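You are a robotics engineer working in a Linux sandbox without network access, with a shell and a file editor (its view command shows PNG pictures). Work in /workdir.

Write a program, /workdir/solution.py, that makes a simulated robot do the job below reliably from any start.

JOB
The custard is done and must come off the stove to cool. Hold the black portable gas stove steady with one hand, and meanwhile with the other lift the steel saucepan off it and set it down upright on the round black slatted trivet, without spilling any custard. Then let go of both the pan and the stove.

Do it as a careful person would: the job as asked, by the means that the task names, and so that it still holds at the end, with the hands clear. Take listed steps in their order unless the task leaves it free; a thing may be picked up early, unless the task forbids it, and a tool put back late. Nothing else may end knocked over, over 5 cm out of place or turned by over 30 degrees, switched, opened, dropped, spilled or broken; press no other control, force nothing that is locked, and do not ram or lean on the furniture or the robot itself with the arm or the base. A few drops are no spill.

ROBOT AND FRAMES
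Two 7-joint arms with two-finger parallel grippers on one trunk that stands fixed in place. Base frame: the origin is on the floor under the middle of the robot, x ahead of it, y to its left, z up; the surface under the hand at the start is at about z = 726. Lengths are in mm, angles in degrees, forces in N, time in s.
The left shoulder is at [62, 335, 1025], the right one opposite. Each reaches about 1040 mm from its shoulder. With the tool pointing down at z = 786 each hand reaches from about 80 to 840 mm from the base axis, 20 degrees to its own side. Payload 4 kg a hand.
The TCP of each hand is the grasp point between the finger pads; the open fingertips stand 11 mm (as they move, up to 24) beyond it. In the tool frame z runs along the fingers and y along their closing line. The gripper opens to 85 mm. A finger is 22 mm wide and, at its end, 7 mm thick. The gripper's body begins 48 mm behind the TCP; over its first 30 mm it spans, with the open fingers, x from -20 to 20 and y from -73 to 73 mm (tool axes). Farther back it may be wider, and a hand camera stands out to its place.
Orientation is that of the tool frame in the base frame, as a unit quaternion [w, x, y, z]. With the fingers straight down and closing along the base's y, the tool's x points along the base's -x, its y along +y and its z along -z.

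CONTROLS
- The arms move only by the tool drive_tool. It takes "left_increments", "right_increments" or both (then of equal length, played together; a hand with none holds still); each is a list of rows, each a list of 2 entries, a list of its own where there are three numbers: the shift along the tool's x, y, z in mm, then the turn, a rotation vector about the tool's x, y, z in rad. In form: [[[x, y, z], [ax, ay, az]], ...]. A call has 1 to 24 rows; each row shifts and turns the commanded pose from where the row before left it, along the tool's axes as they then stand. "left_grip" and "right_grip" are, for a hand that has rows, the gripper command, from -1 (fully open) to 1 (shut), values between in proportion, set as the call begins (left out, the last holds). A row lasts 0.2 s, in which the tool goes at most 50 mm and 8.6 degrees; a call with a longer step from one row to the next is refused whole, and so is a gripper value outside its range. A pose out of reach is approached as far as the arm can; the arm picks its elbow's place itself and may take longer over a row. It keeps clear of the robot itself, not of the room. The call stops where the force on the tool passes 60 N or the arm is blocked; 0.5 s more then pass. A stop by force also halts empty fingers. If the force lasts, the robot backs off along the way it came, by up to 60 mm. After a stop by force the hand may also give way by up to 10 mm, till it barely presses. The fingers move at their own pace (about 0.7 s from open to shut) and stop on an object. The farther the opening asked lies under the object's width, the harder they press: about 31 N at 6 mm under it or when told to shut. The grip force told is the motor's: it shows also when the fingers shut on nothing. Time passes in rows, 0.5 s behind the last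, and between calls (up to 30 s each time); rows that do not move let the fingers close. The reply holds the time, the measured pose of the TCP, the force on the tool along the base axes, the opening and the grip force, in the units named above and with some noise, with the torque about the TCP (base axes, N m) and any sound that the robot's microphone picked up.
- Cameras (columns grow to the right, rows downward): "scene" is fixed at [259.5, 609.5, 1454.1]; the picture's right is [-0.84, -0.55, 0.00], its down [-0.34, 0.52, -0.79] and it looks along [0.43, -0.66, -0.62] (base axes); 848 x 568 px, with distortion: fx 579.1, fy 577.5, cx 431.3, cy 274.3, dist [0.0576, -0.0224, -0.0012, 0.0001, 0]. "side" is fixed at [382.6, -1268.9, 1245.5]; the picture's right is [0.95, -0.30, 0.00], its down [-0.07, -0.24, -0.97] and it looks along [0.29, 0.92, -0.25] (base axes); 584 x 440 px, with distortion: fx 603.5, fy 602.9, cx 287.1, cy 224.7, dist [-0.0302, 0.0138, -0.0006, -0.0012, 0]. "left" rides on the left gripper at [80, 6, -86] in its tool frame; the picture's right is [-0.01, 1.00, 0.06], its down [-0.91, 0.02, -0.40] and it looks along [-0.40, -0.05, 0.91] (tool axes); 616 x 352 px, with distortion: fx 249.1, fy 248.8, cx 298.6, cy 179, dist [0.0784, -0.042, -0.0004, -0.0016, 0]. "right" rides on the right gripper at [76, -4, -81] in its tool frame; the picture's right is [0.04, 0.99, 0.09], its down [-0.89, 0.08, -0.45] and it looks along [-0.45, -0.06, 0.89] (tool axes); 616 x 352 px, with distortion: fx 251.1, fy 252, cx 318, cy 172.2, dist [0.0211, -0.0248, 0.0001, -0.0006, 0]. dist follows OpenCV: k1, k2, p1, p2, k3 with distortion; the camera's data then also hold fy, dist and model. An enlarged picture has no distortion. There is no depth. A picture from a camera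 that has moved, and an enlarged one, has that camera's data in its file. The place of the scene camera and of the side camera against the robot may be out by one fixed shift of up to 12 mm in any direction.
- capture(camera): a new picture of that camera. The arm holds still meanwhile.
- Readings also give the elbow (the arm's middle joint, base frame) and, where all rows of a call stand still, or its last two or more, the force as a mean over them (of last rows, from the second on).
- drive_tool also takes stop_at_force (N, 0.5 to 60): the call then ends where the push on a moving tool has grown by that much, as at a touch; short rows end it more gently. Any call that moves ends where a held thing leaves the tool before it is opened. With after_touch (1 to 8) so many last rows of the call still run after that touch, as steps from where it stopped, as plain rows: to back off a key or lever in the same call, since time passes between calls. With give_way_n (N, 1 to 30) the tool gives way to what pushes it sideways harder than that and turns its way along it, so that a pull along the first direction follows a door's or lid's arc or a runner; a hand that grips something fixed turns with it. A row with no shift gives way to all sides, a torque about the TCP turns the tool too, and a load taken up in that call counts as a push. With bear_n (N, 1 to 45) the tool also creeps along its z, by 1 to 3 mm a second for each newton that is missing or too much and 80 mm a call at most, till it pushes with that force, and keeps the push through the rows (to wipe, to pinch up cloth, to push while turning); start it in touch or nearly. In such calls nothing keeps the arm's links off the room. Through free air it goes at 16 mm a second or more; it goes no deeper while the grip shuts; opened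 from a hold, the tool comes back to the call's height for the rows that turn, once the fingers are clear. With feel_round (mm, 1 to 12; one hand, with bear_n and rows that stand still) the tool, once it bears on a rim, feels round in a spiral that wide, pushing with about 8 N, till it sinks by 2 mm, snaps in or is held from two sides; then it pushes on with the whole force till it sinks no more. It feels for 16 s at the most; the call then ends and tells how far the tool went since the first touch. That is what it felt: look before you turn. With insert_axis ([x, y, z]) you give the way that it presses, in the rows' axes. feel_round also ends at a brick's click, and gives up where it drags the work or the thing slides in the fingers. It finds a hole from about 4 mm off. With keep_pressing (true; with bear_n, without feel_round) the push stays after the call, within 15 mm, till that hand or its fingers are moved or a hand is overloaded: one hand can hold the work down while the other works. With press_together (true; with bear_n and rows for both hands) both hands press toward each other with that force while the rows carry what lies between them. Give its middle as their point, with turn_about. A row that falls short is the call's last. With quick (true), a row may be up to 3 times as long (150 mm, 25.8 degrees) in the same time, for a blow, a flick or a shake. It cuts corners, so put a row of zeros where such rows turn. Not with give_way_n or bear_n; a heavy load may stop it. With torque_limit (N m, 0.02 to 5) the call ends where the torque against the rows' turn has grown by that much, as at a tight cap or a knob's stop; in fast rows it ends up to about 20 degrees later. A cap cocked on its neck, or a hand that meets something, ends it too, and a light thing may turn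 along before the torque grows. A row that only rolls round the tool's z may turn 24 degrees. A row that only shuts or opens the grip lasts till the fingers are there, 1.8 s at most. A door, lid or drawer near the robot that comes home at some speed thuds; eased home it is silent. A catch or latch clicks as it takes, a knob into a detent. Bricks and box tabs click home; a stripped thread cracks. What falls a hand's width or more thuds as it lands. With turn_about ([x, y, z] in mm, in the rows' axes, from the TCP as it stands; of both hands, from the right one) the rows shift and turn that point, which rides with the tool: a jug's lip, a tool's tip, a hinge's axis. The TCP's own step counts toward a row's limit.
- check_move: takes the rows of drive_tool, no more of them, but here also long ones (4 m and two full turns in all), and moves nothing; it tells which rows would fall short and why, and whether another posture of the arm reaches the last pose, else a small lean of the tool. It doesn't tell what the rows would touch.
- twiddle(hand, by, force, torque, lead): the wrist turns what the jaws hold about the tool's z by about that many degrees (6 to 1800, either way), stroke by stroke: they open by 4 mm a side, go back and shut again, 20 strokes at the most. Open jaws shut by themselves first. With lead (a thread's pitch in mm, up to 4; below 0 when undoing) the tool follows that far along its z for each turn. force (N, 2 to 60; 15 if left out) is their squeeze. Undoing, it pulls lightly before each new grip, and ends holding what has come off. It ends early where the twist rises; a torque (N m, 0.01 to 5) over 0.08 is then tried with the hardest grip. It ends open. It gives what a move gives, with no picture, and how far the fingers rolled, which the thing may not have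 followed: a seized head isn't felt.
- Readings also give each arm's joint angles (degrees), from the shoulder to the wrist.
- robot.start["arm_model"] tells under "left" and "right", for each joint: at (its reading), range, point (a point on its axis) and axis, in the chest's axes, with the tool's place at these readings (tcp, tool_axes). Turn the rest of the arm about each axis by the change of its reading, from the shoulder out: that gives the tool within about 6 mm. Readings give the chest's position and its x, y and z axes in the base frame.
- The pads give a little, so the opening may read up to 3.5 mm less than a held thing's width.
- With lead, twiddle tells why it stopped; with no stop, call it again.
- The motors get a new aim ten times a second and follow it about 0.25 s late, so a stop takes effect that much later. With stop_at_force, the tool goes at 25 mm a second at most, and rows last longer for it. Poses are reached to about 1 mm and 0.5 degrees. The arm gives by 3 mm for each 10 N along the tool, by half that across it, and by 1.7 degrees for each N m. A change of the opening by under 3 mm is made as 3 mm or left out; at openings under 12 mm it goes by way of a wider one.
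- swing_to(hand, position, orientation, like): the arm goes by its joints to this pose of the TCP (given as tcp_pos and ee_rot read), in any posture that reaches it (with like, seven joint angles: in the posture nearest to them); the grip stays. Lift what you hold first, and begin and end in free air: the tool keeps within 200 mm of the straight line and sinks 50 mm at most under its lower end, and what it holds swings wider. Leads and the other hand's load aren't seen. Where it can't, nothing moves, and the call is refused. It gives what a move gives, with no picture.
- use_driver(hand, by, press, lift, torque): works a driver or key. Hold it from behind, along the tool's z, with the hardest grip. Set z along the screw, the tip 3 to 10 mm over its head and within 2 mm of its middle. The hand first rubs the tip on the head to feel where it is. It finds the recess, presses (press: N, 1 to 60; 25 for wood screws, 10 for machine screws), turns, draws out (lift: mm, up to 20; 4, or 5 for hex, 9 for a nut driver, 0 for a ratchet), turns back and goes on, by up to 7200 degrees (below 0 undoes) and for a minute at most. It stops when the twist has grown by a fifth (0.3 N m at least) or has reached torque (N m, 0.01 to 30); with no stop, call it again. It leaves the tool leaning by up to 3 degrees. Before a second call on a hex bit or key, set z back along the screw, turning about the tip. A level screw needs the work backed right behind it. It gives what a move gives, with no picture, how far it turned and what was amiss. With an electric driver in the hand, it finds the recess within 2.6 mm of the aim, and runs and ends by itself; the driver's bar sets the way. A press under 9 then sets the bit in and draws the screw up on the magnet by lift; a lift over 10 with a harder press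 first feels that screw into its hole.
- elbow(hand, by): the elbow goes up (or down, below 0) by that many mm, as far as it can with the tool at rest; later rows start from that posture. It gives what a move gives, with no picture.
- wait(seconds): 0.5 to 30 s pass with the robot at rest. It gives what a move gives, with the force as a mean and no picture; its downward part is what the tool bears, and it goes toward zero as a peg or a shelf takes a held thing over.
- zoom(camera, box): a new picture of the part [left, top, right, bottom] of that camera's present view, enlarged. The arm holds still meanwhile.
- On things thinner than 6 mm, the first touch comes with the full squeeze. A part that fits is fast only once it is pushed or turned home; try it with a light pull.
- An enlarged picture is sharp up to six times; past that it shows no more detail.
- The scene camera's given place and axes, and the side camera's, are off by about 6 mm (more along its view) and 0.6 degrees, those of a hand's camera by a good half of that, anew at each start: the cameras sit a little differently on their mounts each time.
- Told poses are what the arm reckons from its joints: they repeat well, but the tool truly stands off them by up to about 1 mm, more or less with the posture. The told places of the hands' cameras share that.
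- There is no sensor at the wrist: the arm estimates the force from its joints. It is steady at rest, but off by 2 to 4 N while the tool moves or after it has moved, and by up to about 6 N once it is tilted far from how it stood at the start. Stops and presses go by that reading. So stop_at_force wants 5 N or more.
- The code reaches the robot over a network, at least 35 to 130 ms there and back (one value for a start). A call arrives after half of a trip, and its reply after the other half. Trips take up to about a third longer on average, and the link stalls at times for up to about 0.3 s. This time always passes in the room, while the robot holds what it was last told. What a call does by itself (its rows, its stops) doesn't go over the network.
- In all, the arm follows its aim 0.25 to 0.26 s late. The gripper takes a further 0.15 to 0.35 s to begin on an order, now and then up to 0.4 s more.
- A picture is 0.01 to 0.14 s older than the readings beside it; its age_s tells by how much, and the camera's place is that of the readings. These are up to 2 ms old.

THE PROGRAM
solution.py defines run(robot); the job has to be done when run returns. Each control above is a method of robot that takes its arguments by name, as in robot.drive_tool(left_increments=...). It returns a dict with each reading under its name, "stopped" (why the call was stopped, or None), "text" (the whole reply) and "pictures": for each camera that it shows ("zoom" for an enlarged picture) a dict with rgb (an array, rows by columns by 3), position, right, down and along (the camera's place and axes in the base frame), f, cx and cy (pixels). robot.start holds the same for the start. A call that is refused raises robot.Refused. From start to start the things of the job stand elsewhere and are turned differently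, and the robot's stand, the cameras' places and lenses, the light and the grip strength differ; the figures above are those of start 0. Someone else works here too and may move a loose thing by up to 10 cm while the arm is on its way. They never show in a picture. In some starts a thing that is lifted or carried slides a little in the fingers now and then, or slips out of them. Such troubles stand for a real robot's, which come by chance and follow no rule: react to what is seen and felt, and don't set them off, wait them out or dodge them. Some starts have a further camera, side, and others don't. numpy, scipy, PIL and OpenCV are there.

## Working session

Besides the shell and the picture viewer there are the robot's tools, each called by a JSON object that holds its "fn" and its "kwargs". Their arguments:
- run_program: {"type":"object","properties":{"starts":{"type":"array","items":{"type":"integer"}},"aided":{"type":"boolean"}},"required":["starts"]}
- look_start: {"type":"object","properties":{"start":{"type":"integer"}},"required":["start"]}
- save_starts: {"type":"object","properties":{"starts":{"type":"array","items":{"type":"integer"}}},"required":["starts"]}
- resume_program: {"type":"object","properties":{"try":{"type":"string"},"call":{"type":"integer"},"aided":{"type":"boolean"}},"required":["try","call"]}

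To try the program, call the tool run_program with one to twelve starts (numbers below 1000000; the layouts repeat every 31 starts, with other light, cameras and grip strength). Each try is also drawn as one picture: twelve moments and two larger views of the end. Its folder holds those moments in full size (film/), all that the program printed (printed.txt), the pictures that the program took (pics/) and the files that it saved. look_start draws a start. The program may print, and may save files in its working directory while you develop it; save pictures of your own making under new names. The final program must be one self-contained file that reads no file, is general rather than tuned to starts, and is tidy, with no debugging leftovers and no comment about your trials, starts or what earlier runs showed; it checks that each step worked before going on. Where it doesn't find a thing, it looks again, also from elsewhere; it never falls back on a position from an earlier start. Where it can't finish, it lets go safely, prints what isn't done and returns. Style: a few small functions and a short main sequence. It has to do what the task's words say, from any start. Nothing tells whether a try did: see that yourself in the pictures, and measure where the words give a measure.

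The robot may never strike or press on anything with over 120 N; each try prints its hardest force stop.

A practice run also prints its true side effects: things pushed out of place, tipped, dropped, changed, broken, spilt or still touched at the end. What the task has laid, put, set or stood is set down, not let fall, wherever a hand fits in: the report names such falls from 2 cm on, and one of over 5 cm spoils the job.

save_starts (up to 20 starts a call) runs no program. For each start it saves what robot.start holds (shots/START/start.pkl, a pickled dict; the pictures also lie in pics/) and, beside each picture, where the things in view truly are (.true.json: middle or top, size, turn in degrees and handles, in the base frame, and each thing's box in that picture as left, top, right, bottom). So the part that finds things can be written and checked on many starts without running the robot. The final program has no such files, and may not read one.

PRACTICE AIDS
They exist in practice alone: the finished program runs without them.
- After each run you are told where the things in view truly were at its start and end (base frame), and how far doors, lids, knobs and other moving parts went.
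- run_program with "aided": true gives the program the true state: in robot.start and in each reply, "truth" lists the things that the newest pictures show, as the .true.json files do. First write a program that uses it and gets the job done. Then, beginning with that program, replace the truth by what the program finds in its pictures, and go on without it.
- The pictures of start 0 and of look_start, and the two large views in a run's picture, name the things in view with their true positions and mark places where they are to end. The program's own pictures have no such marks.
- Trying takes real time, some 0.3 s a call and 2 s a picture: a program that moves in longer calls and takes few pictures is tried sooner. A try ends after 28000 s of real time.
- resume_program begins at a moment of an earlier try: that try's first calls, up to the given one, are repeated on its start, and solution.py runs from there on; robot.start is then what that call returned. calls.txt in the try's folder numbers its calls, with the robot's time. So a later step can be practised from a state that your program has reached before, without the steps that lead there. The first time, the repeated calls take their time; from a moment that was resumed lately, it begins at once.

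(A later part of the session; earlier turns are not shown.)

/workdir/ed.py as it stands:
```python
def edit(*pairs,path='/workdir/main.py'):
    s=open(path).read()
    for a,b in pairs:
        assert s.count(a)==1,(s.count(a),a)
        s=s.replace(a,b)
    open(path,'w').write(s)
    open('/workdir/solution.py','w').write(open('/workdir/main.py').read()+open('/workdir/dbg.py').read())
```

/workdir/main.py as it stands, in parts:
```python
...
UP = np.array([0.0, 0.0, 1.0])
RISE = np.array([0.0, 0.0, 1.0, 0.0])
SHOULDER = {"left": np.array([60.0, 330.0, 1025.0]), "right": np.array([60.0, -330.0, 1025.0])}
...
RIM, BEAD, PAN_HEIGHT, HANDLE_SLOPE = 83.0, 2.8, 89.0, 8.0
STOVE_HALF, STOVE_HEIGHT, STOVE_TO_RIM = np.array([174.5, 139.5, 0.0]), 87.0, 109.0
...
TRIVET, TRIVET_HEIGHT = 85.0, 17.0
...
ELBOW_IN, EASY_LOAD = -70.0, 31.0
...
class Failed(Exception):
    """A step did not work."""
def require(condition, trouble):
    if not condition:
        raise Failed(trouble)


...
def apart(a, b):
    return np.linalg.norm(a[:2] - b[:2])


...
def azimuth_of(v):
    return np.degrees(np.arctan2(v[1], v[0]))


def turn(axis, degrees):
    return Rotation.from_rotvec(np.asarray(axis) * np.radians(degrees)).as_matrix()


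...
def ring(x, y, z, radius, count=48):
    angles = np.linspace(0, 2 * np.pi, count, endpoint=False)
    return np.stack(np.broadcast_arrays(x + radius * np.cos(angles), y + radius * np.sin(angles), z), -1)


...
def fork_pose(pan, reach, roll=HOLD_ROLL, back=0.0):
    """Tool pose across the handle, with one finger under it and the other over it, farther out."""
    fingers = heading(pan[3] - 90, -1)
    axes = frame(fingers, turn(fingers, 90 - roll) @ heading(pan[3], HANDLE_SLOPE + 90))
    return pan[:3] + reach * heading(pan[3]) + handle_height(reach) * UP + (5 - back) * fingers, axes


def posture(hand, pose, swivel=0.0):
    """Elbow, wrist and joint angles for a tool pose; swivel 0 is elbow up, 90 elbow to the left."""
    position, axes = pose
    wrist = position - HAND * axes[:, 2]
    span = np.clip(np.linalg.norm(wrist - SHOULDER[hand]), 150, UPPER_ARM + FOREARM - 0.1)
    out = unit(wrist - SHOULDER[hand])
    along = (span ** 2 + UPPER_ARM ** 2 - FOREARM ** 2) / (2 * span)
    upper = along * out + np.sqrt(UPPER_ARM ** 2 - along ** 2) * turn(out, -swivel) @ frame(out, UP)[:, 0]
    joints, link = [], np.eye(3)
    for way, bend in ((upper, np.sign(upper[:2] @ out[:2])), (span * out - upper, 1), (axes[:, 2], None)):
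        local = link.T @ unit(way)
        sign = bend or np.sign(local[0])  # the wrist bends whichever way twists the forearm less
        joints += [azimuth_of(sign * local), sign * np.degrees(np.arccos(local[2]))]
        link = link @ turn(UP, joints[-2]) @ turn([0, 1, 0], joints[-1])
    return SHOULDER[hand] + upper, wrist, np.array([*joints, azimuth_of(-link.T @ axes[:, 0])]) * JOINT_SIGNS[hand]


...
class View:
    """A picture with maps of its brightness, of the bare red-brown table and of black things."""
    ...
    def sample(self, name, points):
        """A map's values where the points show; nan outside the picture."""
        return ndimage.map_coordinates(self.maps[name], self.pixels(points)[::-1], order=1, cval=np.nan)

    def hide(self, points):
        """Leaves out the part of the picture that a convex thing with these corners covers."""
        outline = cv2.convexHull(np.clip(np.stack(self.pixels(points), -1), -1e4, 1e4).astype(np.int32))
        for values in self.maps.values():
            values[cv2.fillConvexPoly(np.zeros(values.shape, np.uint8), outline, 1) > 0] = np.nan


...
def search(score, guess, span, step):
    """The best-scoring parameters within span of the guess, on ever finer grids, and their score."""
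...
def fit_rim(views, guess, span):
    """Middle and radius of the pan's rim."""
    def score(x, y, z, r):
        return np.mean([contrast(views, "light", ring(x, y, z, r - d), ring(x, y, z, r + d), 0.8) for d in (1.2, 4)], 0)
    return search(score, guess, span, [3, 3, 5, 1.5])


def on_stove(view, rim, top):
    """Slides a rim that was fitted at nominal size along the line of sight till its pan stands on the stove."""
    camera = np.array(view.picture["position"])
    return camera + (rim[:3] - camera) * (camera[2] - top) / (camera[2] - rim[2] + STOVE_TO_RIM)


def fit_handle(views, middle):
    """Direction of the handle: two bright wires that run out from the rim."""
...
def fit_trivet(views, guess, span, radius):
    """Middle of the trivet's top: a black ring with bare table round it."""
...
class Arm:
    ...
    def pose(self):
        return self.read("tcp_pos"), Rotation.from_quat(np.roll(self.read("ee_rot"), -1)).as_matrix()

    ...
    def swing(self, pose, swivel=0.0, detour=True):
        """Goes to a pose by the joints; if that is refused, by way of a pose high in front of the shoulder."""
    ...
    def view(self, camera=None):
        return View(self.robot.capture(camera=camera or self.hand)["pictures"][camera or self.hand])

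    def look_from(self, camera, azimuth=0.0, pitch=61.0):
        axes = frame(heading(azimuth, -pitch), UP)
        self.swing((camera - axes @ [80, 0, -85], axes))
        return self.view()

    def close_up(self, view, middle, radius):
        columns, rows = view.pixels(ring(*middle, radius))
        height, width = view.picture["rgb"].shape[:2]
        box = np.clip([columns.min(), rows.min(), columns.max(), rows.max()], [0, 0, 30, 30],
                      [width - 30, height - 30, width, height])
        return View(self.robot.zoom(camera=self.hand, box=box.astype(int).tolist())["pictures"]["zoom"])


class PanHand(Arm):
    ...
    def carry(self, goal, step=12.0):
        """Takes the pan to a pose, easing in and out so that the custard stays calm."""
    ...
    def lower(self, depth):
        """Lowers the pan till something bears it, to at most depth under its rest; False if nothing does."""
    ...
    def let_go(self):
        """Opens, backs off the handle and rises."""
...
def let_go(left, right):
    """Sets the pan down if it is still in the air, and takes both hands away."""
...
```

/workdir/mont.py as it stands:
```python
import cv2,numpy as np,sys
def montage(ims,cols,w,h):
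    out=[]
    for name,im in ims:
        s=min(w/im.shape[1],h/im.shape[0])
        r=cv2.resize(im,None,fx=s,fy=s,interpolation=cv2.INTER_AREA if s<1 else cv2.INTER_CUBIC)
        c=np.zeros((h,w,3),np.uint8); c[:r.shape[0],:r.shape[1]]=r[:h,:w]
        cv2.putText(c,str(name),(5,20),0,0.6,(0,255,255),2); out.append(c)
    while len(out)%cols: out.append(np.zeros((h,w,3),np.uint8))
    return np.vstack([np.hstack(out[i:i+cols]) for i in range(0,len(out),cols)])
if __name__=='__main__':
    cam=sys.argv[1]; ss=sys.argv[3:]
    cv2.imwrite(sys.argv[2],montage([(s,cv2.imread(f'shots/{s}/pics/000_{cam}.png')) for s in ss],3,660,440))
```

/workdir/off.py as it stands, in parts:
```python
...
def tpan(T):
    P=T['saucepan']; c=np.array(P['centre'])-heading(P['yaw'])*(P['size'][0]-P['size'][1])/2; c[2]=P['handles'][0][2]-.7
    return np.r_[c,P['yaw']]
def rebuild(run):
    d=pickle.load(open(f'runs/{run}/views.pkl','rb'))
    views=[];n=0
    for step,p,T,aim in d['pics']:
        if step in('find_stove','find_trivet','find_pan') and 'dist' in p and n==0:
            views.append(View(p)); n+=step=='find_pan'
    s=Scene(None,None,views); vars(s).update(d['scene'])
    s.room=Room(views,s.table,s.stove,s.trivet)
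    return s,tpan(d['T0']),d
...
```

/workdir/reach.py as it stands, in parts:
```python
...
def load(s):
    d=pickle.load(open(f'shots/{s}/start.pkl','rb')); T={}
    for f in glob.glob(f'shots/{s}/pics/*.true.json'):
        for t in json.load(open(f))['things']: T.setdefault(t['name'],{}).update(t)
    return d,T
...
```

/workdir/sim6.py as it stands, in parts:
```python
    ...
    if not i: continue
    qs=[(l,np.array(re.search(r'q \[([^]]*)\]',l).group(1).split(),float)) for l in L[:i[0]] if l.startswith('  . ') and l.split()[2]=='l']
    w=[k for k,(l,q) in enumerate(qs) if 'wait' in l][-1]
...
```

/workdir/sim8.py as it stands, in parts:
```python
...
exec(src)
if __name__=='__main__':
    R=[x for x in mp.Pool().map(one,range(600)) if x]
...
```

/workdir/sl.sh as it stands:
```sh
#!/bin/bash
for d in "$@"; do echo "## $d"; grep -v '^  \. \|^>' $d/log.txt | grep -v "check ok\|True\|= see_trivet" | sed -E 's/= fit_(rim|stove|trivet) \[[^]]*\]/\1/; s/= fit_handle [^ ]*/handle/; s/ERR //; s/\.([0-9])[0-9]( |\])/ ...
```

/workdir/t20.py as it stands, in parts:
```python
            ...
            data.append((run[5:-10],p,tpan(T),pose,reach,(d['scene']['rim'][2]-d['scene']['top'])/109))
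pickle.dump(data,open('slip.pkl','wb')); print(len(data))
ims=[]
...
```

View /workdir/v/m.png

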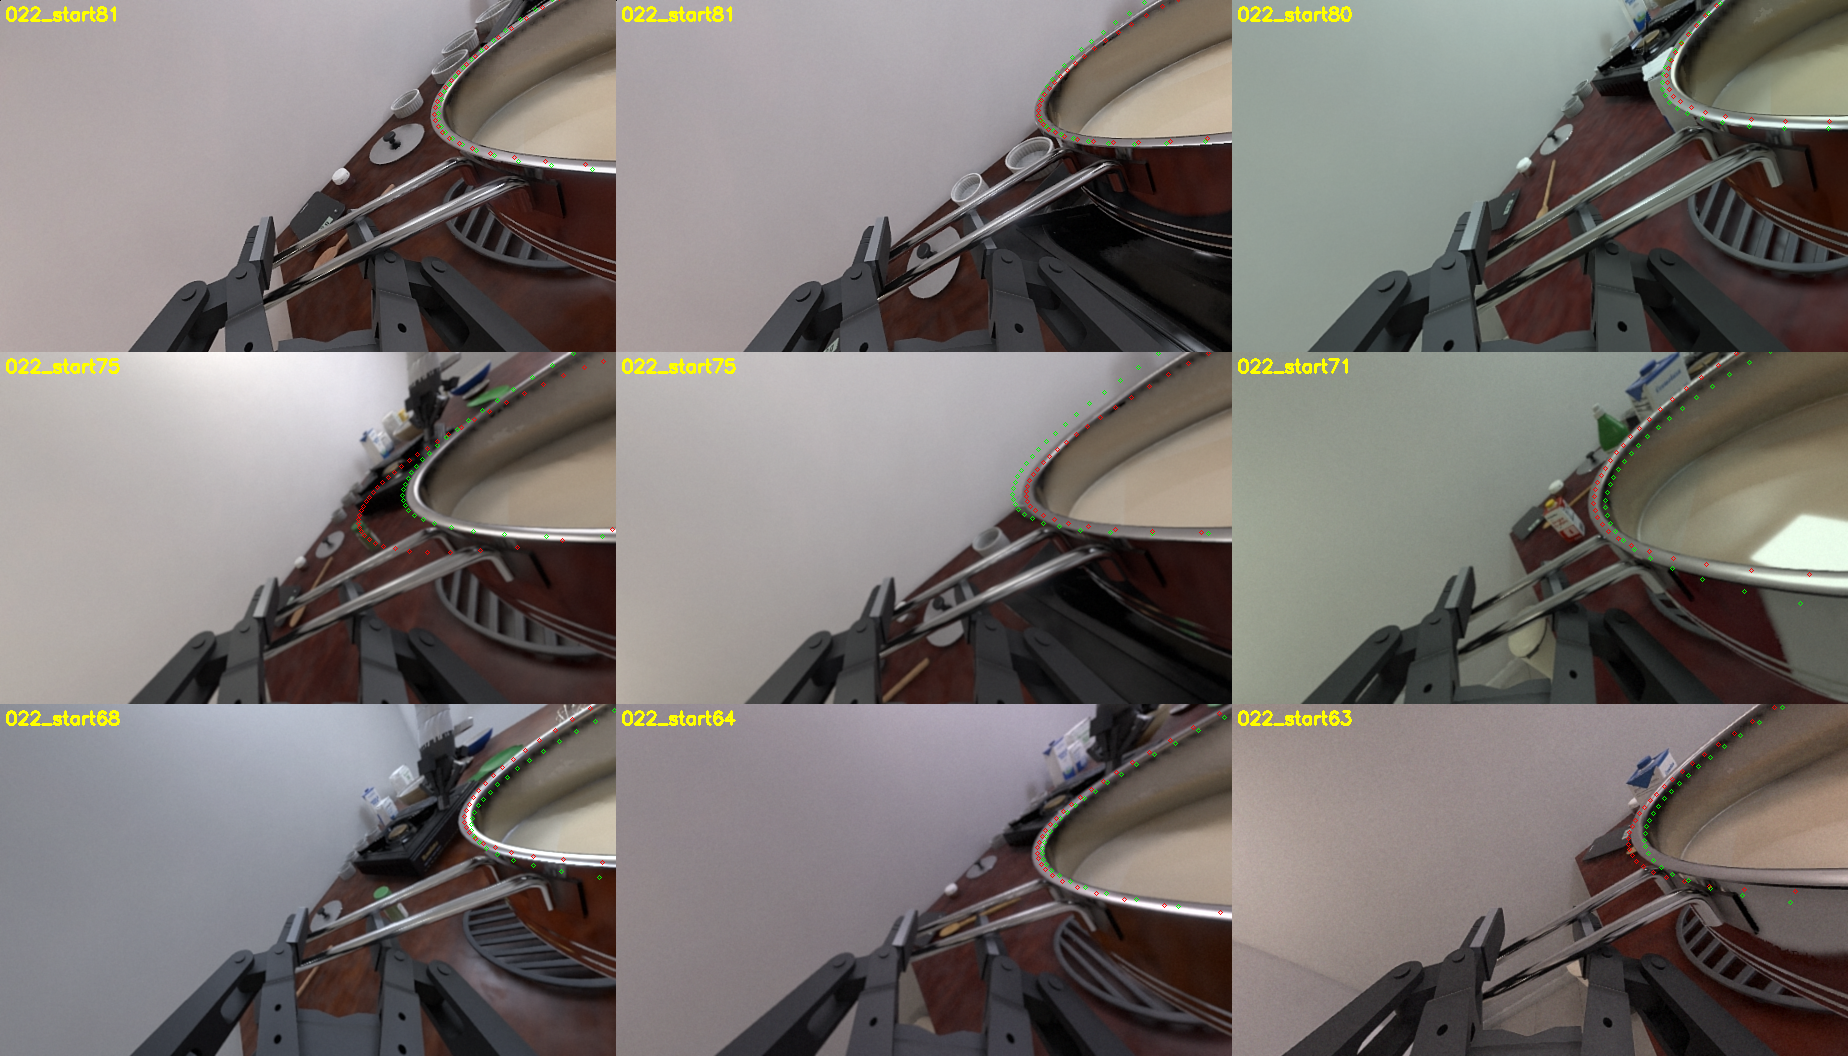

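```bash
cd /workdir && cat > t21.py <<'E'
from off import *
import multiprocessing as mp
data=pickle.load(open('slip.pkl','rb'))
def mk(view,pose,reach,radius,mode):
    grip, grip_axes = fork_pose(np.zeros(4), reach)
    def circ(x,y,droop,r):
        points = ring(x, y, 0, r, 120)
        points[..., 2] = droop * (1 - points[..., 0] / reach) - 2
        return pose[0] + (points - grip) @ grip_axes @ pose[1].T
    def edges(points):
        across = np.cross(np.roll(points, 1, -2) - points, points - view.picture["position"])
        across /= np.linalg.norm(across, axis=-1, keepdims=True)
        light = [view.sample("light", points + BEAD * d * across) for d in (-1.4, -0.6, 0.6, 1.4)]
        return np.nan_to_num(np.minimum(abs(np.diff(light, axis=0)[::2]), 0.3)).mean(0)
    def score(x,y,droop):
        e=edges(circ(x,y,droop,radius-4))
        if mode==0: return e.mean(-1)
        if mode==1: return (e-edges(circ(x,y,droop,radius-22))).mean(-1)
        inner=circ(x,y,droop,radius-22); bad=np.nan_to_num(view.sample('table',inner)+view.sample('black',inner))
        if mode==2: return (e-0.2*bad).mean(-1)
        if mode==3: return (e-0.5*edges(inner)-0.5*edges(circ(x,y,droop,radius-32))).mean(-1)
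        if mode==4: return (e-edges(circ(x,y,droop,radius-28))).mean(-1)
    return score
def one(a):
    (name,p,t,pose,reach,k),mode=a
    v=View(p); sc=mk(v,pose,reach,RIM*k,mode)
    grip,ga=fork_pose(np.zeros(4),reach); true=((t[:3]-pose[0])@pose[1]@ga.T+grip)
    best,q=search(sc,[0,0,0],[28,40,14],[4,4,2])
    _,q2=search(lambda x,y,d: sc(x,y,d)-9*(np.hypot(x-true[0],y-true[1])<22)[:,0],[0,0,0],[28,40,14],[4,4,2])
    return best[0]-true[0],best[1]-true[1],q,q2
if __name__=='__main__':
  for mode in map(int,sys.argv[1:]):
    R=np.array(mp.Pool().map(one,[(x,mode) for x in data]))
    np.set_printoptions(precision=3)
    print(mode,'mean',R[:,:2].mean(0).round(1),'sd',R[:,:2].std(0).round(1),'worst',np.sort(np.hypot(R[:,0],R[:,1]))[-4:].round(),'q',np.sort(R[:,2])[[0,1,2,23,-1]],'false/true',np.sort(R[:,3]/R[:,2])[[23,-5,-3,-2,-1]])
E
time python3 t21.py 0 1 2 3 4
```

```text
0 mean [-0.2 -4.3] sd [5.3 6.5] worst [13. 13. 15. 42.] q [0.08  0.084 0.092 0.118 0.173] false/true [0.868 0.957 0.962 1.    1.004]
1 mean [-1.6  2.2] sd [3.5 8.4] worst [14. 14. 20. 22.] q [0.062 0.063 0.068 0.086 0.125] false/true [0.834 0.936 0.946 0.974 0.999]
2 mean [-0.5 -0.1] sd [ 4.6 10.5] worst [16. 16. 27. 31.] q [0.061 0.067 0.069 0.104 0.162] false/true [0.901 0.963 0.969 1.    1.   ]
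3 mean [-1.5  1.3] sd [3.5 7.7] worst [14. 14. 15. 15.] q [0.064 0.065 0.066 0.09  0.132] false/true [0.853 0.946 0.956 0.966 0.97 ]
4 mean [-1.3  0.2] sd [3.8 9.3] worst [16. 17. 18. 26.] q [0.065 0.073 0.078 0.093 0.126] false/true [0.838 0.984 0.985 0.996 1.   ]
real	1m41.959s
user	2m49.991s
sys	0m25.858s
```

```bash
cd /workdir && cat > t22.py <<'E'
from off import *
from mont import montage
import glob
ims=[];Q=[]
for run in sorted(glob.glob('runs/0*/views.pkl')):
    d=pickle.load(open(run,'rb'))
    P=[x for x in (d.get('pics',[]) if isinstance(d,dict) else []) if x[0]=='check_pan']
    if len(P)<2: continue
    s=d['scene']; k=(s['rim'][2]-s['top'])/109; middle=s['trivet']+PAN_HEIGHT*k*UP
    v=View(P[0][1]); c=[View(P[1][1])]; t=tpan(P[1][2])
    rim,q=fit_rim(c,[*middle,RIM*k],[80,80,0,3]); yaw,hq=fit_handle(c,rim[:3])
    v.hide(np.r_[ring(*rim[:3],rim[3]+4),ring(*(rim[:3]-PAN_HEIGHT*UP),rim[3]-6)])
    m,tq=fit_trivet([v],s['trivet'],100,TRIVET*k); Q.append(tq)
    print(run[5:-10],rim[:3]-t[:3],'%.2f yaw %.1f %.2f'%(q,yaw-t[3],hq),(m-s['trivet'])[:2],'%.2f'%tq)
    ims.append((run[5:-10],P[0][1]['rgb'][...,::-1].copy()))
cv2.imwrite('v/m.png',montage(ims[-4:],2,616,352))
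E
python3 t22.py
```

```text
014_start0 [-4.7  0.4 -0.6] 0.57 yaw -0.7 0.40 [-1.4 -5. ] 0.31
015_start1 [ 1.   1.6 -0.7] 0.57 yaw 0.7 0.19 [-53.7  90.9] 0.06
015_start3 [-1.6  1.2 -1. ] 0.58 yaw 1.6 0.13 [ 70.7 -99.1] 0.04
015_start8 [ 3.5 -3.7 -1.1] 0.60 yaw -0.8 0.27 [-12.7 -93. ] 0.04
015_start9 [ 5.   1.3 -1.7] 0.61 yaw 0.7 0.36 [90.8 97. ] 0.05
016_start13 [ 1.2 -3.  -0.4] 0.58 yaw -0.1 0.40 [  76.5 -112. ] 0.06
016_start14 [ 0.5 -2.2 -1.3] 0.59 yaw 0.0 0.38 [99.6 94.1] 0.06
016_start18 [ 1.6 -3.1 -0.5] 0.70 yaw 0.2 0.40 [ 83.4 -87.3] 0.04
016_start2 [-5.4 -2.5 -1.4] 0.68 yaw -1.3 0.40 [  32.  -107.3] 0.05
016_start5 [-1.4 -2.4 -0.3] 0.51 yaw -0.5 0.39 [ -18.  -102.8] 0.09
016_start6 [-2.4  2.9 -2.5] 0.59 yaw -0.7 0.40 [  74.8 -112. ] 0.10
019_start38 [-3.2  3.4  0. ] 0.61 yaw 0.9 0.11 [  83.8 -103.1] 0.06
020_start35 [ 1.1 -1.7  0. ] 0.52 yaw 0.7 0.27 [101.3  96.5] 0.10
020_start41 [-1.6 -3.4 -1.6] 0.65 yaw 0.7 0.28 [-96.5  92.1] 0.04
020_start42 [ 1.7  1.5 -1.8] 0.71 yaw -0.6 0.40 [ 60.7 -93.3] 0.06
020_start43 [-4.9 -0.6 -0.4] 0.50 yaw -1.0 0.40 [  92.7 -112. ] 0.08
020_start46 [ 1.7 -0.2 -1.1] 0.59 yaw -0.2 0.26 [  86.2 -105. ] 0.11
020_start47 [-0.2  5.3 -0.6] 0.49 yaw -0.6 0.40 [  33. -112.] 0.10
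020_start48 [ 0.6  1.2 -1.9] 0.61 yaw -0.0 0.38 [  68.3 -111.4] 0.08
021_start35 [ 0.3 -1.4 -0.3] 0.52 yaw 0.5 0.27 [101.6  90.5] 0.08
021_start46 [ 1.5 -0.1 -1. ] 0.59 yaw -0.5 0.38 [  84.  -100.3] 0.10
021_start50 [ 2.2 -2.1  1.1] 0.54 yaw -0.5 0.40 [  20.6 -112. ] 0.09
022_start62 [-4.4 -4.2 -1.6] 0.51 yaw -0.8 0.40 [106.2  97.5] 0.10
022_start63 [ 3.9  4.3 -0.8] 0.64 yaw -1.7 0.19 [-66.8  97.6] 0.05
022_start64 [-2.7  4.2 -0.9] 0.56 yaw -0.7 0.40 [  24. -104.] 0.04
022_start68 [-0.2  0.6 -1.3] 0.65 yaw 0.3 0.40 [  76.3 -112. ] 0.06
022_start71 [ 4.9  5.4 -1.2] 0.65 yaw 0.6 0.33 [ 43.2 -90. ] 0.04
022_start75 [-1.9 -5.  -0. ] 0.52 yaw -0.1 0.40 [ 0.7 -3.4] 0.24
022_start80 [ 1.2 -4.2 -0.7] 0.57 yaw -0.1 0.40 [ 91.9 -94.7] 0.05
022_start81 [ 0.4 -1.3 -0.8] 0.70 yaw -0.4 0.40 [  25.9 -112. ] 0.08
```

```bash
cd /workdir && cp main.py main_v3.py && python3 - <<'E'
from ed import edit
edit(
('''    def score(x, y, droop):
        points = ring(x, y, 0, radius - 4, 120)
''','''    def edges(x, y, droop, inset):
        points = ring(x, y, 0, radius - inset, 120)
'''),
('''        return np.nan_to_num(np.minimum(abs(np.diff(light, axis=0)[::2]), 0.3)).mean((0, -1))
''','''        return np.nan_to_num(np.minimum(abs(np.diff(light, axis=0)[::2]), 0.3)).mean((0, -1))

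    def score(*slip):  # a sharp bead round a smooth inside
        return edges(*slip, 4) - (edges(*slip, 22) + edges(*slip, 32)) / 2
'''),
('''(quality > 0.07)''','''(quality > 0.05)'''),
('''        self.top = rim[2] - STOVE_TO_RIM
''','''        self.top, self.size = rim[2] - STOVE_TO_RIM, 1.0
'''),
('''    @property
    def size(self):
        return (self.rim[2] - self.top) / STOVE_TO_RIM

''',''),
('''            scene.rim = on_stove(scene.views[-1], scene.rim, scene.top)
''','''            scene.rim = on_stove(scene.views[-1], scene.rim, scene.top)
            scene.size = (scene.rim[2] - scene.top) / STOVE_TO_RIM
'''),
('''def grip_pan(left, scene, pan, reach):''','''def grip_pan(left, scene, pan, reach, swivel=ELBOW_IN):'''),
('''    left.swing((position + 200 * UP, axes), ELBOW_IN)''','''    left.swing((position + 200 * UP, axes), swivel)'''),
('''def check_pan(left, scene):
    middle = scene.trivet + PAN_HEIGHT * scene.size * UP
    view = left.look_from(np.maximum(middle + [-40, 0, 420], [400, -50, 0]))
    rim, quality = fit_rim([left.close_up(view, middle, 170)], [*middle, RIM * scene.size], [80, 80, 0, 3])
    require(quality > 0.25 and apart(rim, middle) < 40, "the pan is not seen in the middle of the trivet")
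''','''def check_pan(left, scene):
    """Pose of the pan that was set down, seen from above; notes where the trivet is, if its edge shows."""
    middle = scene.trivet + PAN_HEIGHT * scene.size * UP
    for offset in ([-40, 0, 420], [-80, 90, 460]):
        view = left.look_from(np.maximum(middle + offset, NEAREST_LOOK))
        close = [left.close_up(view, middle, 220)]
        rim, quality = fit_rim(close, [*middle, RIM * scene.size], [80, 80, 0, 3])
        if quality > 0.25:
            scene.rim = rim[:3]
            view.hide(np.r_[ring(*scene.rim, rim[3] + 4), ring(*scene.rim[:2], scene.trivet[2], rim[3] - 6)])
            trivet, quality = fit_trivet([view], scene.trivet, 100, TRIVET * scene.size)
            if quality > 0.2:
                scene.trivet = trivet
            return np.r_[scene.rim, fit_handle(close, scene.rim)[0]]
    raise Failed("the pan is not seen on the trivet")


def centre_pan(left, scene):
    """Lets go of the pan and looks at it; takes it again and shifts it if it stands off the trivet's middle."""
    reach = left.reach
    left.let_go()
    for allowed in (18, 22, 26):
        pan = check_pan(left, scene)
        if apart(pan, scene.trivet) < allowed:
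            return
        if grip_pan(left, scene, pan, reach, swivel=0):
            left.rest = np.r_[scene.trivet[:2], pan[2:]]
            left.carry(pan + 28 * RISE, step=3)
            require(left.lower(16), "the pan did not come to rest on the trivet")
            left.let_go()
    raise Failed("the pan was not seen in the middle of the trivet")
'''),
('''        left.let_go()
        check_pan(left, scene)
''','''        centre_pan(left, scene)
'''),
('''np.maximum(rough + [-60, 60, 500], [400, -50, 0])''','''np.maximum(rough + [-60, 60, 500], NEAREST_LOOK)'''),
('''LEAST_GAP = -15.0''','''NEAREST_LOOK = (400.0, -50.0, 0.0)  # the left camera keeps ahead and to the left of this, clear of the robot
LEAST_GAP = -15.0'''),
)
E
sed -n '/> touch_stove/,/= touch_stove/p' runs/022_start71/log.txt | cut -c1-200 | head -12; grep "fit_rim" runs/022_start71/log.txt | head -3
cat > inject1.py <<'E'

# practice only: set the pan down off centre, to exercise the re-centring
_see=see_slip
def see_slip(left,scene):
    r=_see(left,scene)
    return r+([18,-24,0] if left.rest[2]<scene.rim[2]-40 else [0,0,0])
E
cat main.py dbg.py inject1.py > solution.py
```

```text
> touch_stove
  . drive r 13.4 [ 650.6 -114.3 1131.7] F [-1.1, -0.1, 0.6] op 0.0 63.5 q [ 25  25  -1  66  14  63 -30] RF 0.6  
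  . swing r 18.9 [ 584.2  -93.9 1036.7] F [1.1, -1.4, -0.3] op 0.0 64.1 q [  -4   35  -35   69    2   70 -123] RF -0.3  
  . drive r 20.2 [644.4 -93.6 957.3] F [0.8, -0.9, 0.6] op 0.0 64.2 q [  -2   46  -33   63    6   65 -120] RF 0.6  
> pan_still_there
 = fit_rim [755. -35. 889.  83.] 0.42
 = pan_still_there True
  . drive r 25.4 [666.6 -93.9 874.1] F [0.0, 0.0, 1.2] op 0.0 63.8 q [  -2   53  -31   66    7   56 -118] RF 1.2 STOP stopped in row 5 (right hand): the force on the tool changed by as much as  
  . drive r 27.4 [ 584.4  -93.4 1037.2] F [0.1, 0.6, 0.8] op 0.0 64.0 q [  -4   35  -34   69    2   70 -123] RF 0.8  
  . drive r 29.3 [ 584.5  -93.2 1036.8] F [0.1, 1.3, 1.0] op 84.9 0.0 q [  -4   35  -34   69    2   70 -123] RF 1.0  
 = touch_stove False
> touch_stove
 = fit_rim [754. -32. 886.  83.] 0.78
 = fit_rim [755. -35. 889.  83.] 0.42
 = fit_rim [757. -31. 886.  83.] 0.77
```

{"fn": "run_program", "kwargs": {"starts": [75,66,70], "aided": true}}

```text
start 75: the program ran to its end; ended at 198 s after 86 calls; force stops 0; side effects: none; picture: runs/023_start75/film.png
truly, at the start (base frame, mm): portable gas stove middle [788.0, -274.0, 755.0], turned -77.0 degrees; saucepan middle [793.0, -172.0, 864.0], turned 86.0 degrees; trivet top [505.0, 173.0, 726.0], turned 93.0 degrees; cartridge lever middle [661.0, -385.0, 771.0], slid to 0.0 (shut 0.0, open 22.0); trivet middle [505.0, 173.0, 717.0], turned 93.0 degrees; gas knob middle [677.0, -434.0, 749.0], turned to 0.0 degrees (shut 0.0, open 160.0); pan support tray middle [787.0, -242.0, 794.0], turned -77.0 degrees; lid middle [765.0, 79.0, 797.0], turned 39.0 degrees; whisk middle [421.0, -611.0, 728.0], turned -97.0 degrees; vanilla jar middle [765.0, 79.0, 755.0], turned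 39.0 degrees
truly, at the end (base frame, mm): portable gas stove middle [788.0, -274.0, 755.0], turned -77.0 degrees; saucepan middle [550.0, 236.0, 777.0], turned 55.0 degrees; trivet top [505.0, 173.0, 726.0], turned 93.0 degrees; cartridge lever middle [661.0, -385.0, 771.0], slid to 0.1 (shut 0.0, open 22.0); gas knob middle [678.0, -434.0, 749.0], turned to 0.0 degrees (shut 0.0, open 160.0); pan support tray middle [787.0, -242.0, 794.0], turned -77.0 degrees; cartridge lid middle [826.0, -412.0, 784.0], turned to -0.0 degrees (shut 0.0, open 100.0); gas cartridge middle [818.0, -401.0, 755.0], turned 103.0 degrees; whisk middle [421.0, -611.0, 728.0], turned -97.0 degrees; spoon rest middle [597.0, -621.0, 723.0], turned -54.0 degrees; trivet middle [505.0, 173.0, 717.0], turned 93.0 degrees
truly, parts that move: cartridge lever slides from 0 (shut) to 22 (open) mm: 0 at the start, 0 to 0.1 on the way, 0.1 at the end; gas knob turns from 0 (shut) to 160 (open) degrees: 0 at the start, 0 to 0 on the way, 0 at the end; cartridge lid turns from 0 (shut) to 100 (open) degrees: -0 at the start, -0 to -0 on the way, -0 at the end; kitchen scale tare button slides from 0 (shut) to 2 (open) mm: -0 at the start, -0 to -0 on the way, -0 at the end
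The pan stands on the trivet.

start 66: the program ran to its end; ended at 204 s after 86 calls; force stops 0; side effects: none; picture: runs/023_start66/film.png
truly, at the start (base frame, mm): portable gas stove middle [738.0, -197.0, 755.0], turned -82.0 degrees; saucepan middle [752.0, -95.0, 864.0], turned 81.0 degrees; trivet top [418.0, 401.0, 726.0], turned 96.0 degrees; lid middle [597.0, 179.0, 801.0], turned -149.0 degrees; apricot jam jar middle [597.0, 179.0, 757.0], turned -149.0 degrees; cartridge lever middle [602.0, -296.0, 771.0], slid to 0.0 (shut 0.0, open 22.0); trivet middle [418.0, 401.0, 717.0], turned 96.0 degrees
truly, at the end (base frame, mm): portable gas stove middle [739.0, -197.0, 755.0], turned -82.0 degrees; saucepan middle [434.0, 462.0, 777.0], turned 75.0 degrees; trivet top [418.0, 401.0, 726.0], turned 96.0 degrees; cartridge lever middle [602.0, -296.0, 771.0], slid to 0.1 (shut 0.0, open 22.0); gas knob middle [615.0, -346.0, 748.0], turned to 0.0 degrees (shut 0.0, open 160.0); pan support tray middle [740.0, -164.0, 794.0], turned -82.0 degrees; cartridge lid middle [765.0, -337.0, 784.0], turned to -0.0 degrees (shut 0.0, open 100.0); gas cartridge middle [758.0, -325.0, 755.0], turned 98.0 degrees; trivet middle [418.0, 401.0, 717.0], turned 96.0 degrees; whisk middle [347.0, -572.0, 727.0], turned -96.0 degrees; spoon rest middle [480.0, -610.0, 722.0], turned -73.0 degrees; lid middle [597.0, 179.0, 801.0], turned -149.0 degrees
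truly, parts that move: cartridge lever slides from 0 (shut) to 22 (open) mm: 0 at the start, 0 to 0.1 on the way, 0.1 at the end; cartridge lid turns from 0 (shut) to 100 (open) degrees: -0 at the start, -0 to -0 on the way, -0 at the end; gas knob turns from 0 (shut) to 160 (open) degrees: 0 at the start, 0 to 0 on the way, 0 at the end
The pan stands on the trivet.

start 70: the program ran to its end; ended at 201 s after 89 calls; force stops 0; side effects: none; picture: runs/023_start70/film.png
truly, at the start (base frame, mm): portable gas stove middle [705.0, -254.0, 768.0], turned -115.0 degrees; saucepan middle [774.0, -175.0, 878.0], turned 48.0 degrees; trivet top [635.0, 270.0, 738.0], turned -69.0 degrees; cartridge lever middle [535.0, -262.0, 784.0], slid to 0.0 (shut 0.0, open 23.0); gas knob middle [518.0, -311.0, 761.0], turned to 0.0 degrees (shut 0.0, open 160.0); cartridge lid middle [649.0, -387.0, 797.0], turned to -0.0 degrees (shut 0.0, open 100.0); pan support tray middle [724.0, -227.0, 807.0], turned -115.0 degrees; gas cartridge middle [650.0, -373.0, 768.0], turned 65.0 degrees; whisk middle [369.0, -556.0, 740.0], turned -97.0 degrees
truly, at the end (base frame, mm): portable gas stove middle [706.0, -253.0, 768.0], turned -115.0 degrees; saucepan middle [582.0, 324.0, 790.0], turned 136.0 degrees; trivet top [635.0, 270.0, 738.0], turned -69.0 degrees; cartridge lever middle [536.0, -261.0, 784.0], slid to 0.1 (shut 0.0, open 23.0); gas knob middle [519.0, -311.0, 761.0], turned to 0.0 degrees (shut 0.0, open 160.0); cartridge lid middle [650.0, -387.0, 797.0], turned to -0.0 degrees (shut 0.0, open 100.0); pan support tray middle [720.0, -228.0, 808.0], turned -115.0 degrees; gas cartridge middle [651.0, -373.0, 768.0], turned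 65.0 degrees; whisk middle [369.0, -556.0, 740.0], turned -97.0 degrees; trivet middle [635.0, 270.0, 730.0], turned -69.0 degrees; caster sugar bag middle [617.0, 511.0, 790.0], turned -36.0 degrees; lid middle [793.0, 77.0, 810.0], turned -77.0 degrees; spoon rest middle [515.0, -590.0, 734.0], turned -144.0 degrees
truly, parts that move: cartridge lever slides from 0 (shut) to 23 (open) mm: 0 at the start, 0 to 0.1 on the way, 0.1 at the end; gas knob turns from 0 (shut) to 160 (open) degrees: 0 at the start, 0 to 0 on the way, 0 at the end; cartridge lid turns from 0 (shut) to 100 (open) degrees: -0 at the start, -0 to -0 on the way, -0 at the end
The pan stands on the trivet.
```

```bash
cd /workdir && ./sl.sh runs/023_* | sed 's/.*plan_grip/plan_grip/' | cut -c1-700; cat runs/023_start70/log.txt | cut -c1-150 | sed -n '/> check_pan/,$p' | grep "^  \." | head -18
```

```text
## runs/023_start66
plan_grip 143.4 0 None; rim 0.16; fit_slip [-0. 6. 2.] 0.08;slip true [3.4 -1.2 0.4] yaw -0.2 tilt 1; trivet 0.18; trivet 0.93; goal [417.5 401.1 812.1 73.2] 62.0 2; trivet 0.28; fit_slip [0. 7. 2.] 0.08;slip true [3.1 -2.7 0.4] yaw 0.7 tilt 2; rim 0.39; trivet 0.08; handle 0.27;final [-23.6 -6.7] tilt 0; rim 0.22; rim 0.51; trivet 0.1; handle 0.3;final [-3.1 -10.4] tilt 0;
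## runs/023_start70
plan_grip 143.3 0 None; rim 0.16; fit_slip [-0. 9. 5.] 0.1;slip true [1.9 1.7 -1.6] yaw 0.5 tilt 1; trivet 0.88; trivet 0.65; goal [638.2 266.4 825.3 135.7] 142.0 3; trivet 0.16; trivet 0.86; trivet 0.59; fit_slip [-2. 4. 3.] 0.09;slip true [1.0 2.2 0.0] yaw 0.2 tilt 1; rim 0.56; trivet 0.3; handle 0.38;final [-3.4 -32.7] tilt 0; rim 0.24; rim 0.56; trivet 0.05; handle 0.25;final [0.5 2.2] tilt 0;
## runs/023_start75
plan_grip 168.7 0 None; rim 0.19; fit_slip [-4. -3. -4.] 0.09;slip true [0.6 -7.3 -1.1] yaw 3.4 tilt 2; trivet 0.84; trivet 0.58; goal [504.1 173.4 812.2 50.5] 70.0 2; trivet 0.31; fit_slip [-4. -1. -4.] 0.09;slip true [-0.1 -6.8 -1.1] yaw 2.8 tilt 1; rim 0.52; trivet 0.06; handle 0.4;final [-27.5 -4.8] tilt 0; rim 0.36; rim 0.57; trivet 0.05; handle 0.4;final [2.5 2.3] tilt 0;
  . swing l 149.3 [ 569.9  266.6 1132.1] F [2.0, -1.6, -1.5] op 72.0 0.1 q [ 13   7   4  90   4  54 -11] RF 11.7  
  . drive l 150.8 [ 569.5  266.8 1132.1] F [2.0, -1.5, -1.1] op 72.0 0.1 q [ 13   7   4  90   4  54 -11] RF 11.6  
  . swing l 156.8 [ 495.7  296.6 1025.2] F [-0.3, -1.9, -2.9] op 72.0 0.0 q [  49   42    0  127   84   90 -116] RF 12.0  
  . drive l 162.9 [496.1 296.6 885. ] F [-0.3, -2.1, 0.4] op 72.0 0.1 q [  50   65    1  122   85   88 -134] RF 12.3  
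  . drive l 166.0 [496.1 295.8 824.8] F [-1.8, -2.5, -0.3] op 72.0 0.0 q [  50   74    1  117   84   87 -138] RF 12.0  
  . wait l 167.0 [496.1 295.8 825. ] F [-1.6, -2.7, -0.2] op 72.0 0.1 q [  50   74    1  117   84   87 -138] RF 11.9  
  . drive l 169.8 [534.9 336.4 825. ] F [-1.0, -2.1, -0.9] op 72.0 0.1 q [  44   74    6  118   92   84 -139] RF 11.9  
  . drive l 171.1 [533.6 336.5 824.4] F [-0.9, -2.3, -0.3] op 72.0 0.1 q [  44   74    5  118   92   84 -152] RF 11.7  
  . drive l 173.1 [534.2 336.5 825.3] F [-1.7, -1.2, 2.5] op 45.5 13.4 q [  44   75    6  117   92   84 -151] RF 11.7  
  . drive l 176.7 [534.4 335.7 852.1] F [-0.6, -2.6, -14.3] op 45.5 11.6 q [  44   70    6  120   92   84 -150] RF 12.3  
  . drive l 178.5 [536.1 372.4 852.9] F [-0.7, -2.5, -14.2] op 45.5 11.4 q [  41   71    8  124   97   83 -155] RF 12.3  
  . drive l 182.6 [536.2 371.6 823.3] F [-1.2, -2.5, -10.8] op 45.5 12.2 q [  41   76    8  121   96   83 -158] RF 12.1 STOP stopped in row 18 (left h
  . drive l 185.1 [536.4 370.9 823.1] F [-1.0, -2.2, -0.3] op 72.4 0.0 q [  41   76    7  120   96   83 -157] RF 11.9  
  . drive l 186.4 [536.2 371.3 823. ] F [-0.4, -2.8, -1.0] op 72.4 0.0 q [  41   76    8  121   96   83 -144] RF 11.7  
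  . drive l 188.3 [498.3 330.8 824.1] F [-0.5, -2.2, -0.8] op 72.4 0.1 q [  47   75    3  121   88   85 -144] RF 11.6  
  . drive l 190.8 [ 498.5  331.5 1094.9] F [-0.4, -3.4, -1.6] op 72.4 0.0 q [  48   29    4  130   88   87 -105] RF 11.9  
  . swing l 198.1 [ 568.4  269.7 1132.2] F [0.3, -1.4, -1.4] op 72.4 0.1 q [  7   7  -3  90   6  54 -12] RF 11.7  
  . drive r 199.6 [ 580.  -234.7  882.8] F [-0.4, -1.3, -2.3] op 0.0 67.6 q [ -29   44  -48   93   19   46 -129] RF -2.3  
```

View /workdir/runs/023_start70/film.png

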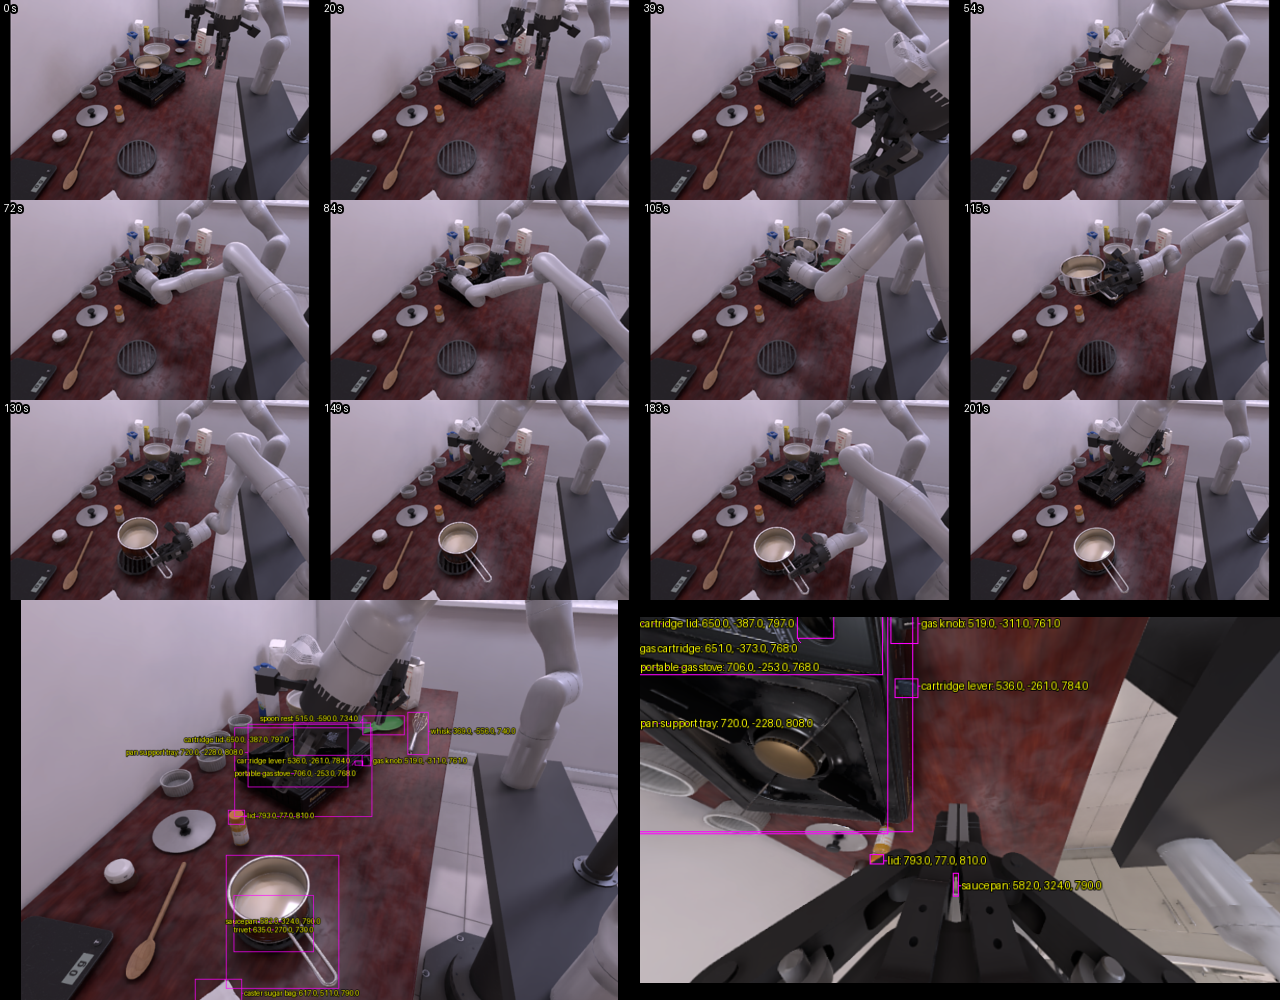

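```bash
cd /workdir && grep "^  \. .* r " runs/022_start71/log.txt | cut -c1-170 | sed -n '9,18p'; cat > t23.py <<'E'
from off import *
import glob,re
for run in sorted(glob.glob('runs/02*/views.pkl')):
    d=pickle.load(open(run,'rb'))
    ps=[(x[0],tpan(x[2])) for x in d['pics'] if 'saucepan' in x[2] and x[0] in('find_stove','find_pan')]
    a=ps[0][1]; b=[p for s,p in ps if s=='find_pan'][0]
    L=[l for l in open(run.replace('views.pkl','log.txt')) if l.startswith('  . wait r')]
    p=np.array(re.search(r'\[([^]]*)\]',L[0]).group(1).split(),float)
    S=d['T0']['portable gas stove']
    az=azimuth_of(p-SHOULDER['right'])+60
    print(run[5:-10],'moved',b-a,'tcp-rim gap %.0f'%(apart(p,a)-83),'pan dir rel. lean %.0f'%(azimuth_of(a[:3]-p)-az),'stove yaw',S['yaw'],'pan on stove',((a[:3]-S['centre'])@turn(UP,S['yaw']))[:2])
E
python3 t23.py
```

```text
  . swing r 35.3 [ 599.4 -239.9 1183.9] F [-2.3, 0.3, -0.2] op 84.9 0.0 q [ 10   7  -5  86  12  51 -20] RF -0.2  
  . swing r 37.3 [ 654.6 -111.7 1126.8] F [-1.3, 0.3, -0.4] op 84.9 0.1 q [ 25  26  -1  66  14  63 -30] RF -0.4  
  . drive r 39.8 [ 654.5 -111.6 1127. ] F [-1.4, 0.2, -0.2] op 0.0 68.7 q [ 25  25  -1  66  14  63 -30] RF -0.2  
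  . swing r 45.3 [ 584.6  -94.4 1037.2] F [0.3, 1.1, 0.9] op 0.0 68.9 q [  -4   35  -36   69    3   70 -124] RF 0.9  
  . drive r 46.7 [644.3 -94.1 957.2] F [0.0, -0.4, 1.2] op 0.0 68.7 q [  -2   46  -34   64    7   66 -122] RF 1.2  
  . drive r 52.7 [674.3 -94.1 839.2] F [-0.1, -0.4, 2.2] op 0.0 67.9 q [  -2   57  -31   65    9   54 -119] RF 2.2  
  . drive r 56.7 [674.1 -94.4 811.9] F [1.1, 1.1, 1.8] op 0.0 75.5 q [  -1   59  -30   66    9   51 -118] RF 1.8 STOP stopped in row 12 (right hand): the force on the too
  . drive r 58.5 [675.8 -92.9 812. ] F [-1.5, -2.0, 13.2] op 0.0 75.5 q [  -1   59  -30   66    9   51 -118] RF 13.2  
  . drive r 201.3 [675.2 -91.1 861.4] F [1.5, 0.1, -0.2] op 0.0 68.2 q [   0   55  -29   63    7   57 -118] RF -0.2  
  . drive r 202.8 [575.4 -92.4 943.2] F [1.3, 0.8, 1.3] op 0.0 68.2 q [  -4   38  -33   82    4   54 -122] RF 1.3  Traceback (most recent call last):
  File "/workdir/t23.py", line 8, in <module>
    p=np.array(re.search(r'\[([^]]*)\]',L[0]).group(1).split(),float)
                                        ~^^^
IndexError: list index out of range
```

```bash
cd /workdir && ls runs/022_start71/film runs/022_start71/pics | head -50
```

```text
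runs/022_start71/film:
00_0s.png
01_19s.png
02_45s.png
03_58s.png
04_76s.png
05_86s.png
06_106s.png
07_122s.png
08_139s.png
09_156s.png
10_190s.png
11_203s.png

runs/022_start71/pics:
000_left.json
000_left.png
000_right.json
000_right.png
000_scene.json
000_scene.png
000_side.json
000_side.png
003_right.json
003_right.png
005_right.json
005_right.png
006_zoom.json
006_zoom.png
011_right.json
011_right.png
018_right.json
018_right.png
020_right.json
020_right.png
021_zoom.json
021_zoom.png
026_right.json
026_right.png
036_left.json
036_left.png
039_left.json
039_left.png
041_left.json
041_left.png
044_left.json
044_left.png
045_zoom.json
045_zoom.png
046_scene.json
```

```bash
cd /workdir && sed -i "s/if l.startswith('  . wait r')\]/if l.startswith('  . drive r') and 'STOP' in l][::-1]/" t23.py && python3 t23.py
```

```text
020_start35 moved [0. 0. 0. 0.] tcp-rim gap 59 pan dir rel. lean -32 stove yaw -82.0 pan on stove [-28.3   6.4]
020_start41 moved [0. 0. 0. 0.] tcp-rim gap 56 pan dir rel. lean -47 stove yaw -87.0 pan on stove [-29.    6.1]
020_start42 moved [0. 0. 0. 0.] tcp-rim gap 62 pan dir rel. lean -66 stove yaw -104.0 pan on stove [-29.9   6. ]
020_start43 moved [0. 0. 0. 0.] tcp-rim gap 61 pan dir rel. lean -47 stove yaw -90.0 pan on stove [-28.7   5.8]
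020_start46 moved [0. 0. 0. 0.] tcp-rim gap 56 pan dir rel. lean -63 stove yaw -104.0 pan on stove [-28.6   5.6]
020_start47 moved [0. 0. 0. 0.] tcp-rim gap 58 pan dir rel. lean -56 stove yaw -98.0 pan on stove [-29.9   6.1]
020_start48 moved [0. 0. 0. 0.] tcp-rim gap 66 pan dir rel. lean -26 stove yaw -75.0 pan on stove [-29.6   5.8]
021_start35 moved [0. 0. 0. 0.] tcp-rim gap 60 pan dir rel. lean -31 stove yaw -82.0 pan on stove [-28.3   6.4]
021_start46 moved [0. 0. 0. 0.] tcp-rim gap 56 pan dir rel. lean -62 stove yaw -104.0 pan on stove [-28.6   5.6]
021_start50 moved [0. 0. 0. 0.] tcp-rim gap 57 pan dir rel. lean -24 stove yaw -72.0 pan on stove [-17.9   9.2]
022_start62 moved [0. 0. 0. 0.] tcp-rim gap 69 pan dir rel. lean -21 stove yaw -84.0 pan on stove [-44.6   8.3]
022_start63 moved [0. 0. 0. 0.] tcp-rim gap 52 pan dir rel. lean -37 stove yaw -83.0 pan on stove [-29.1   6.5]
022_start64 moved [0. 0. 0. 0.] tcp-rim gap 24 pan dir rel. lean -34 stove yaw -98.0 pan on stove [-46.3 -46.8]
022_start68 moved [0. 0. 0. 0.] tcp-rim gap 65 pan dir rel. lean -55 stove yaw -106.0 pan on stove [-29.1   7.1]
022_start71 moved [5. 4. 0. 0.] tcp-rim gap 11 pan dir rel. lean -44 stove yaw -90.0 pan on stove [-22.7 -38.3]
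022_start75 moved [0. 0. 0. 0.] tcp-rim gap 54 pan dir rel. lean -18 stove yaw -77.0 pan on stove [-27.5   6.2]
022_start80 moved [0. 0. 0. 0.] tcp-rim gap 57 pan dir rel. lean -59 stove yaw -114.0 pan on stove [-29.4   5.7]
022_start81 moved [0. 0. 0. 0.] tcp-rim gap 58 pan dir rel. lean -25 stove yaw -72.0 pan on stove [-17.9   9.2]
023_start66 moved [0. 0. 0. 0.] tcp-rim gap 58 pan dir rel. lean -34 stove yaw -82.0 pan on stove [-28.3   6.4]
023_start70 moved [0. 0. 0. 0.] tcp-rim gap 62 pan dir rel. lean -68 stove yaw -115.0 pan on stove [-29.5   7.4]
023_start75 moved [0. 0. 0. 0.] tcp-rim gap 53 pan dir rel. lean -18 stove yaw -77.0 pan on stove [-27.5   6.2]
```

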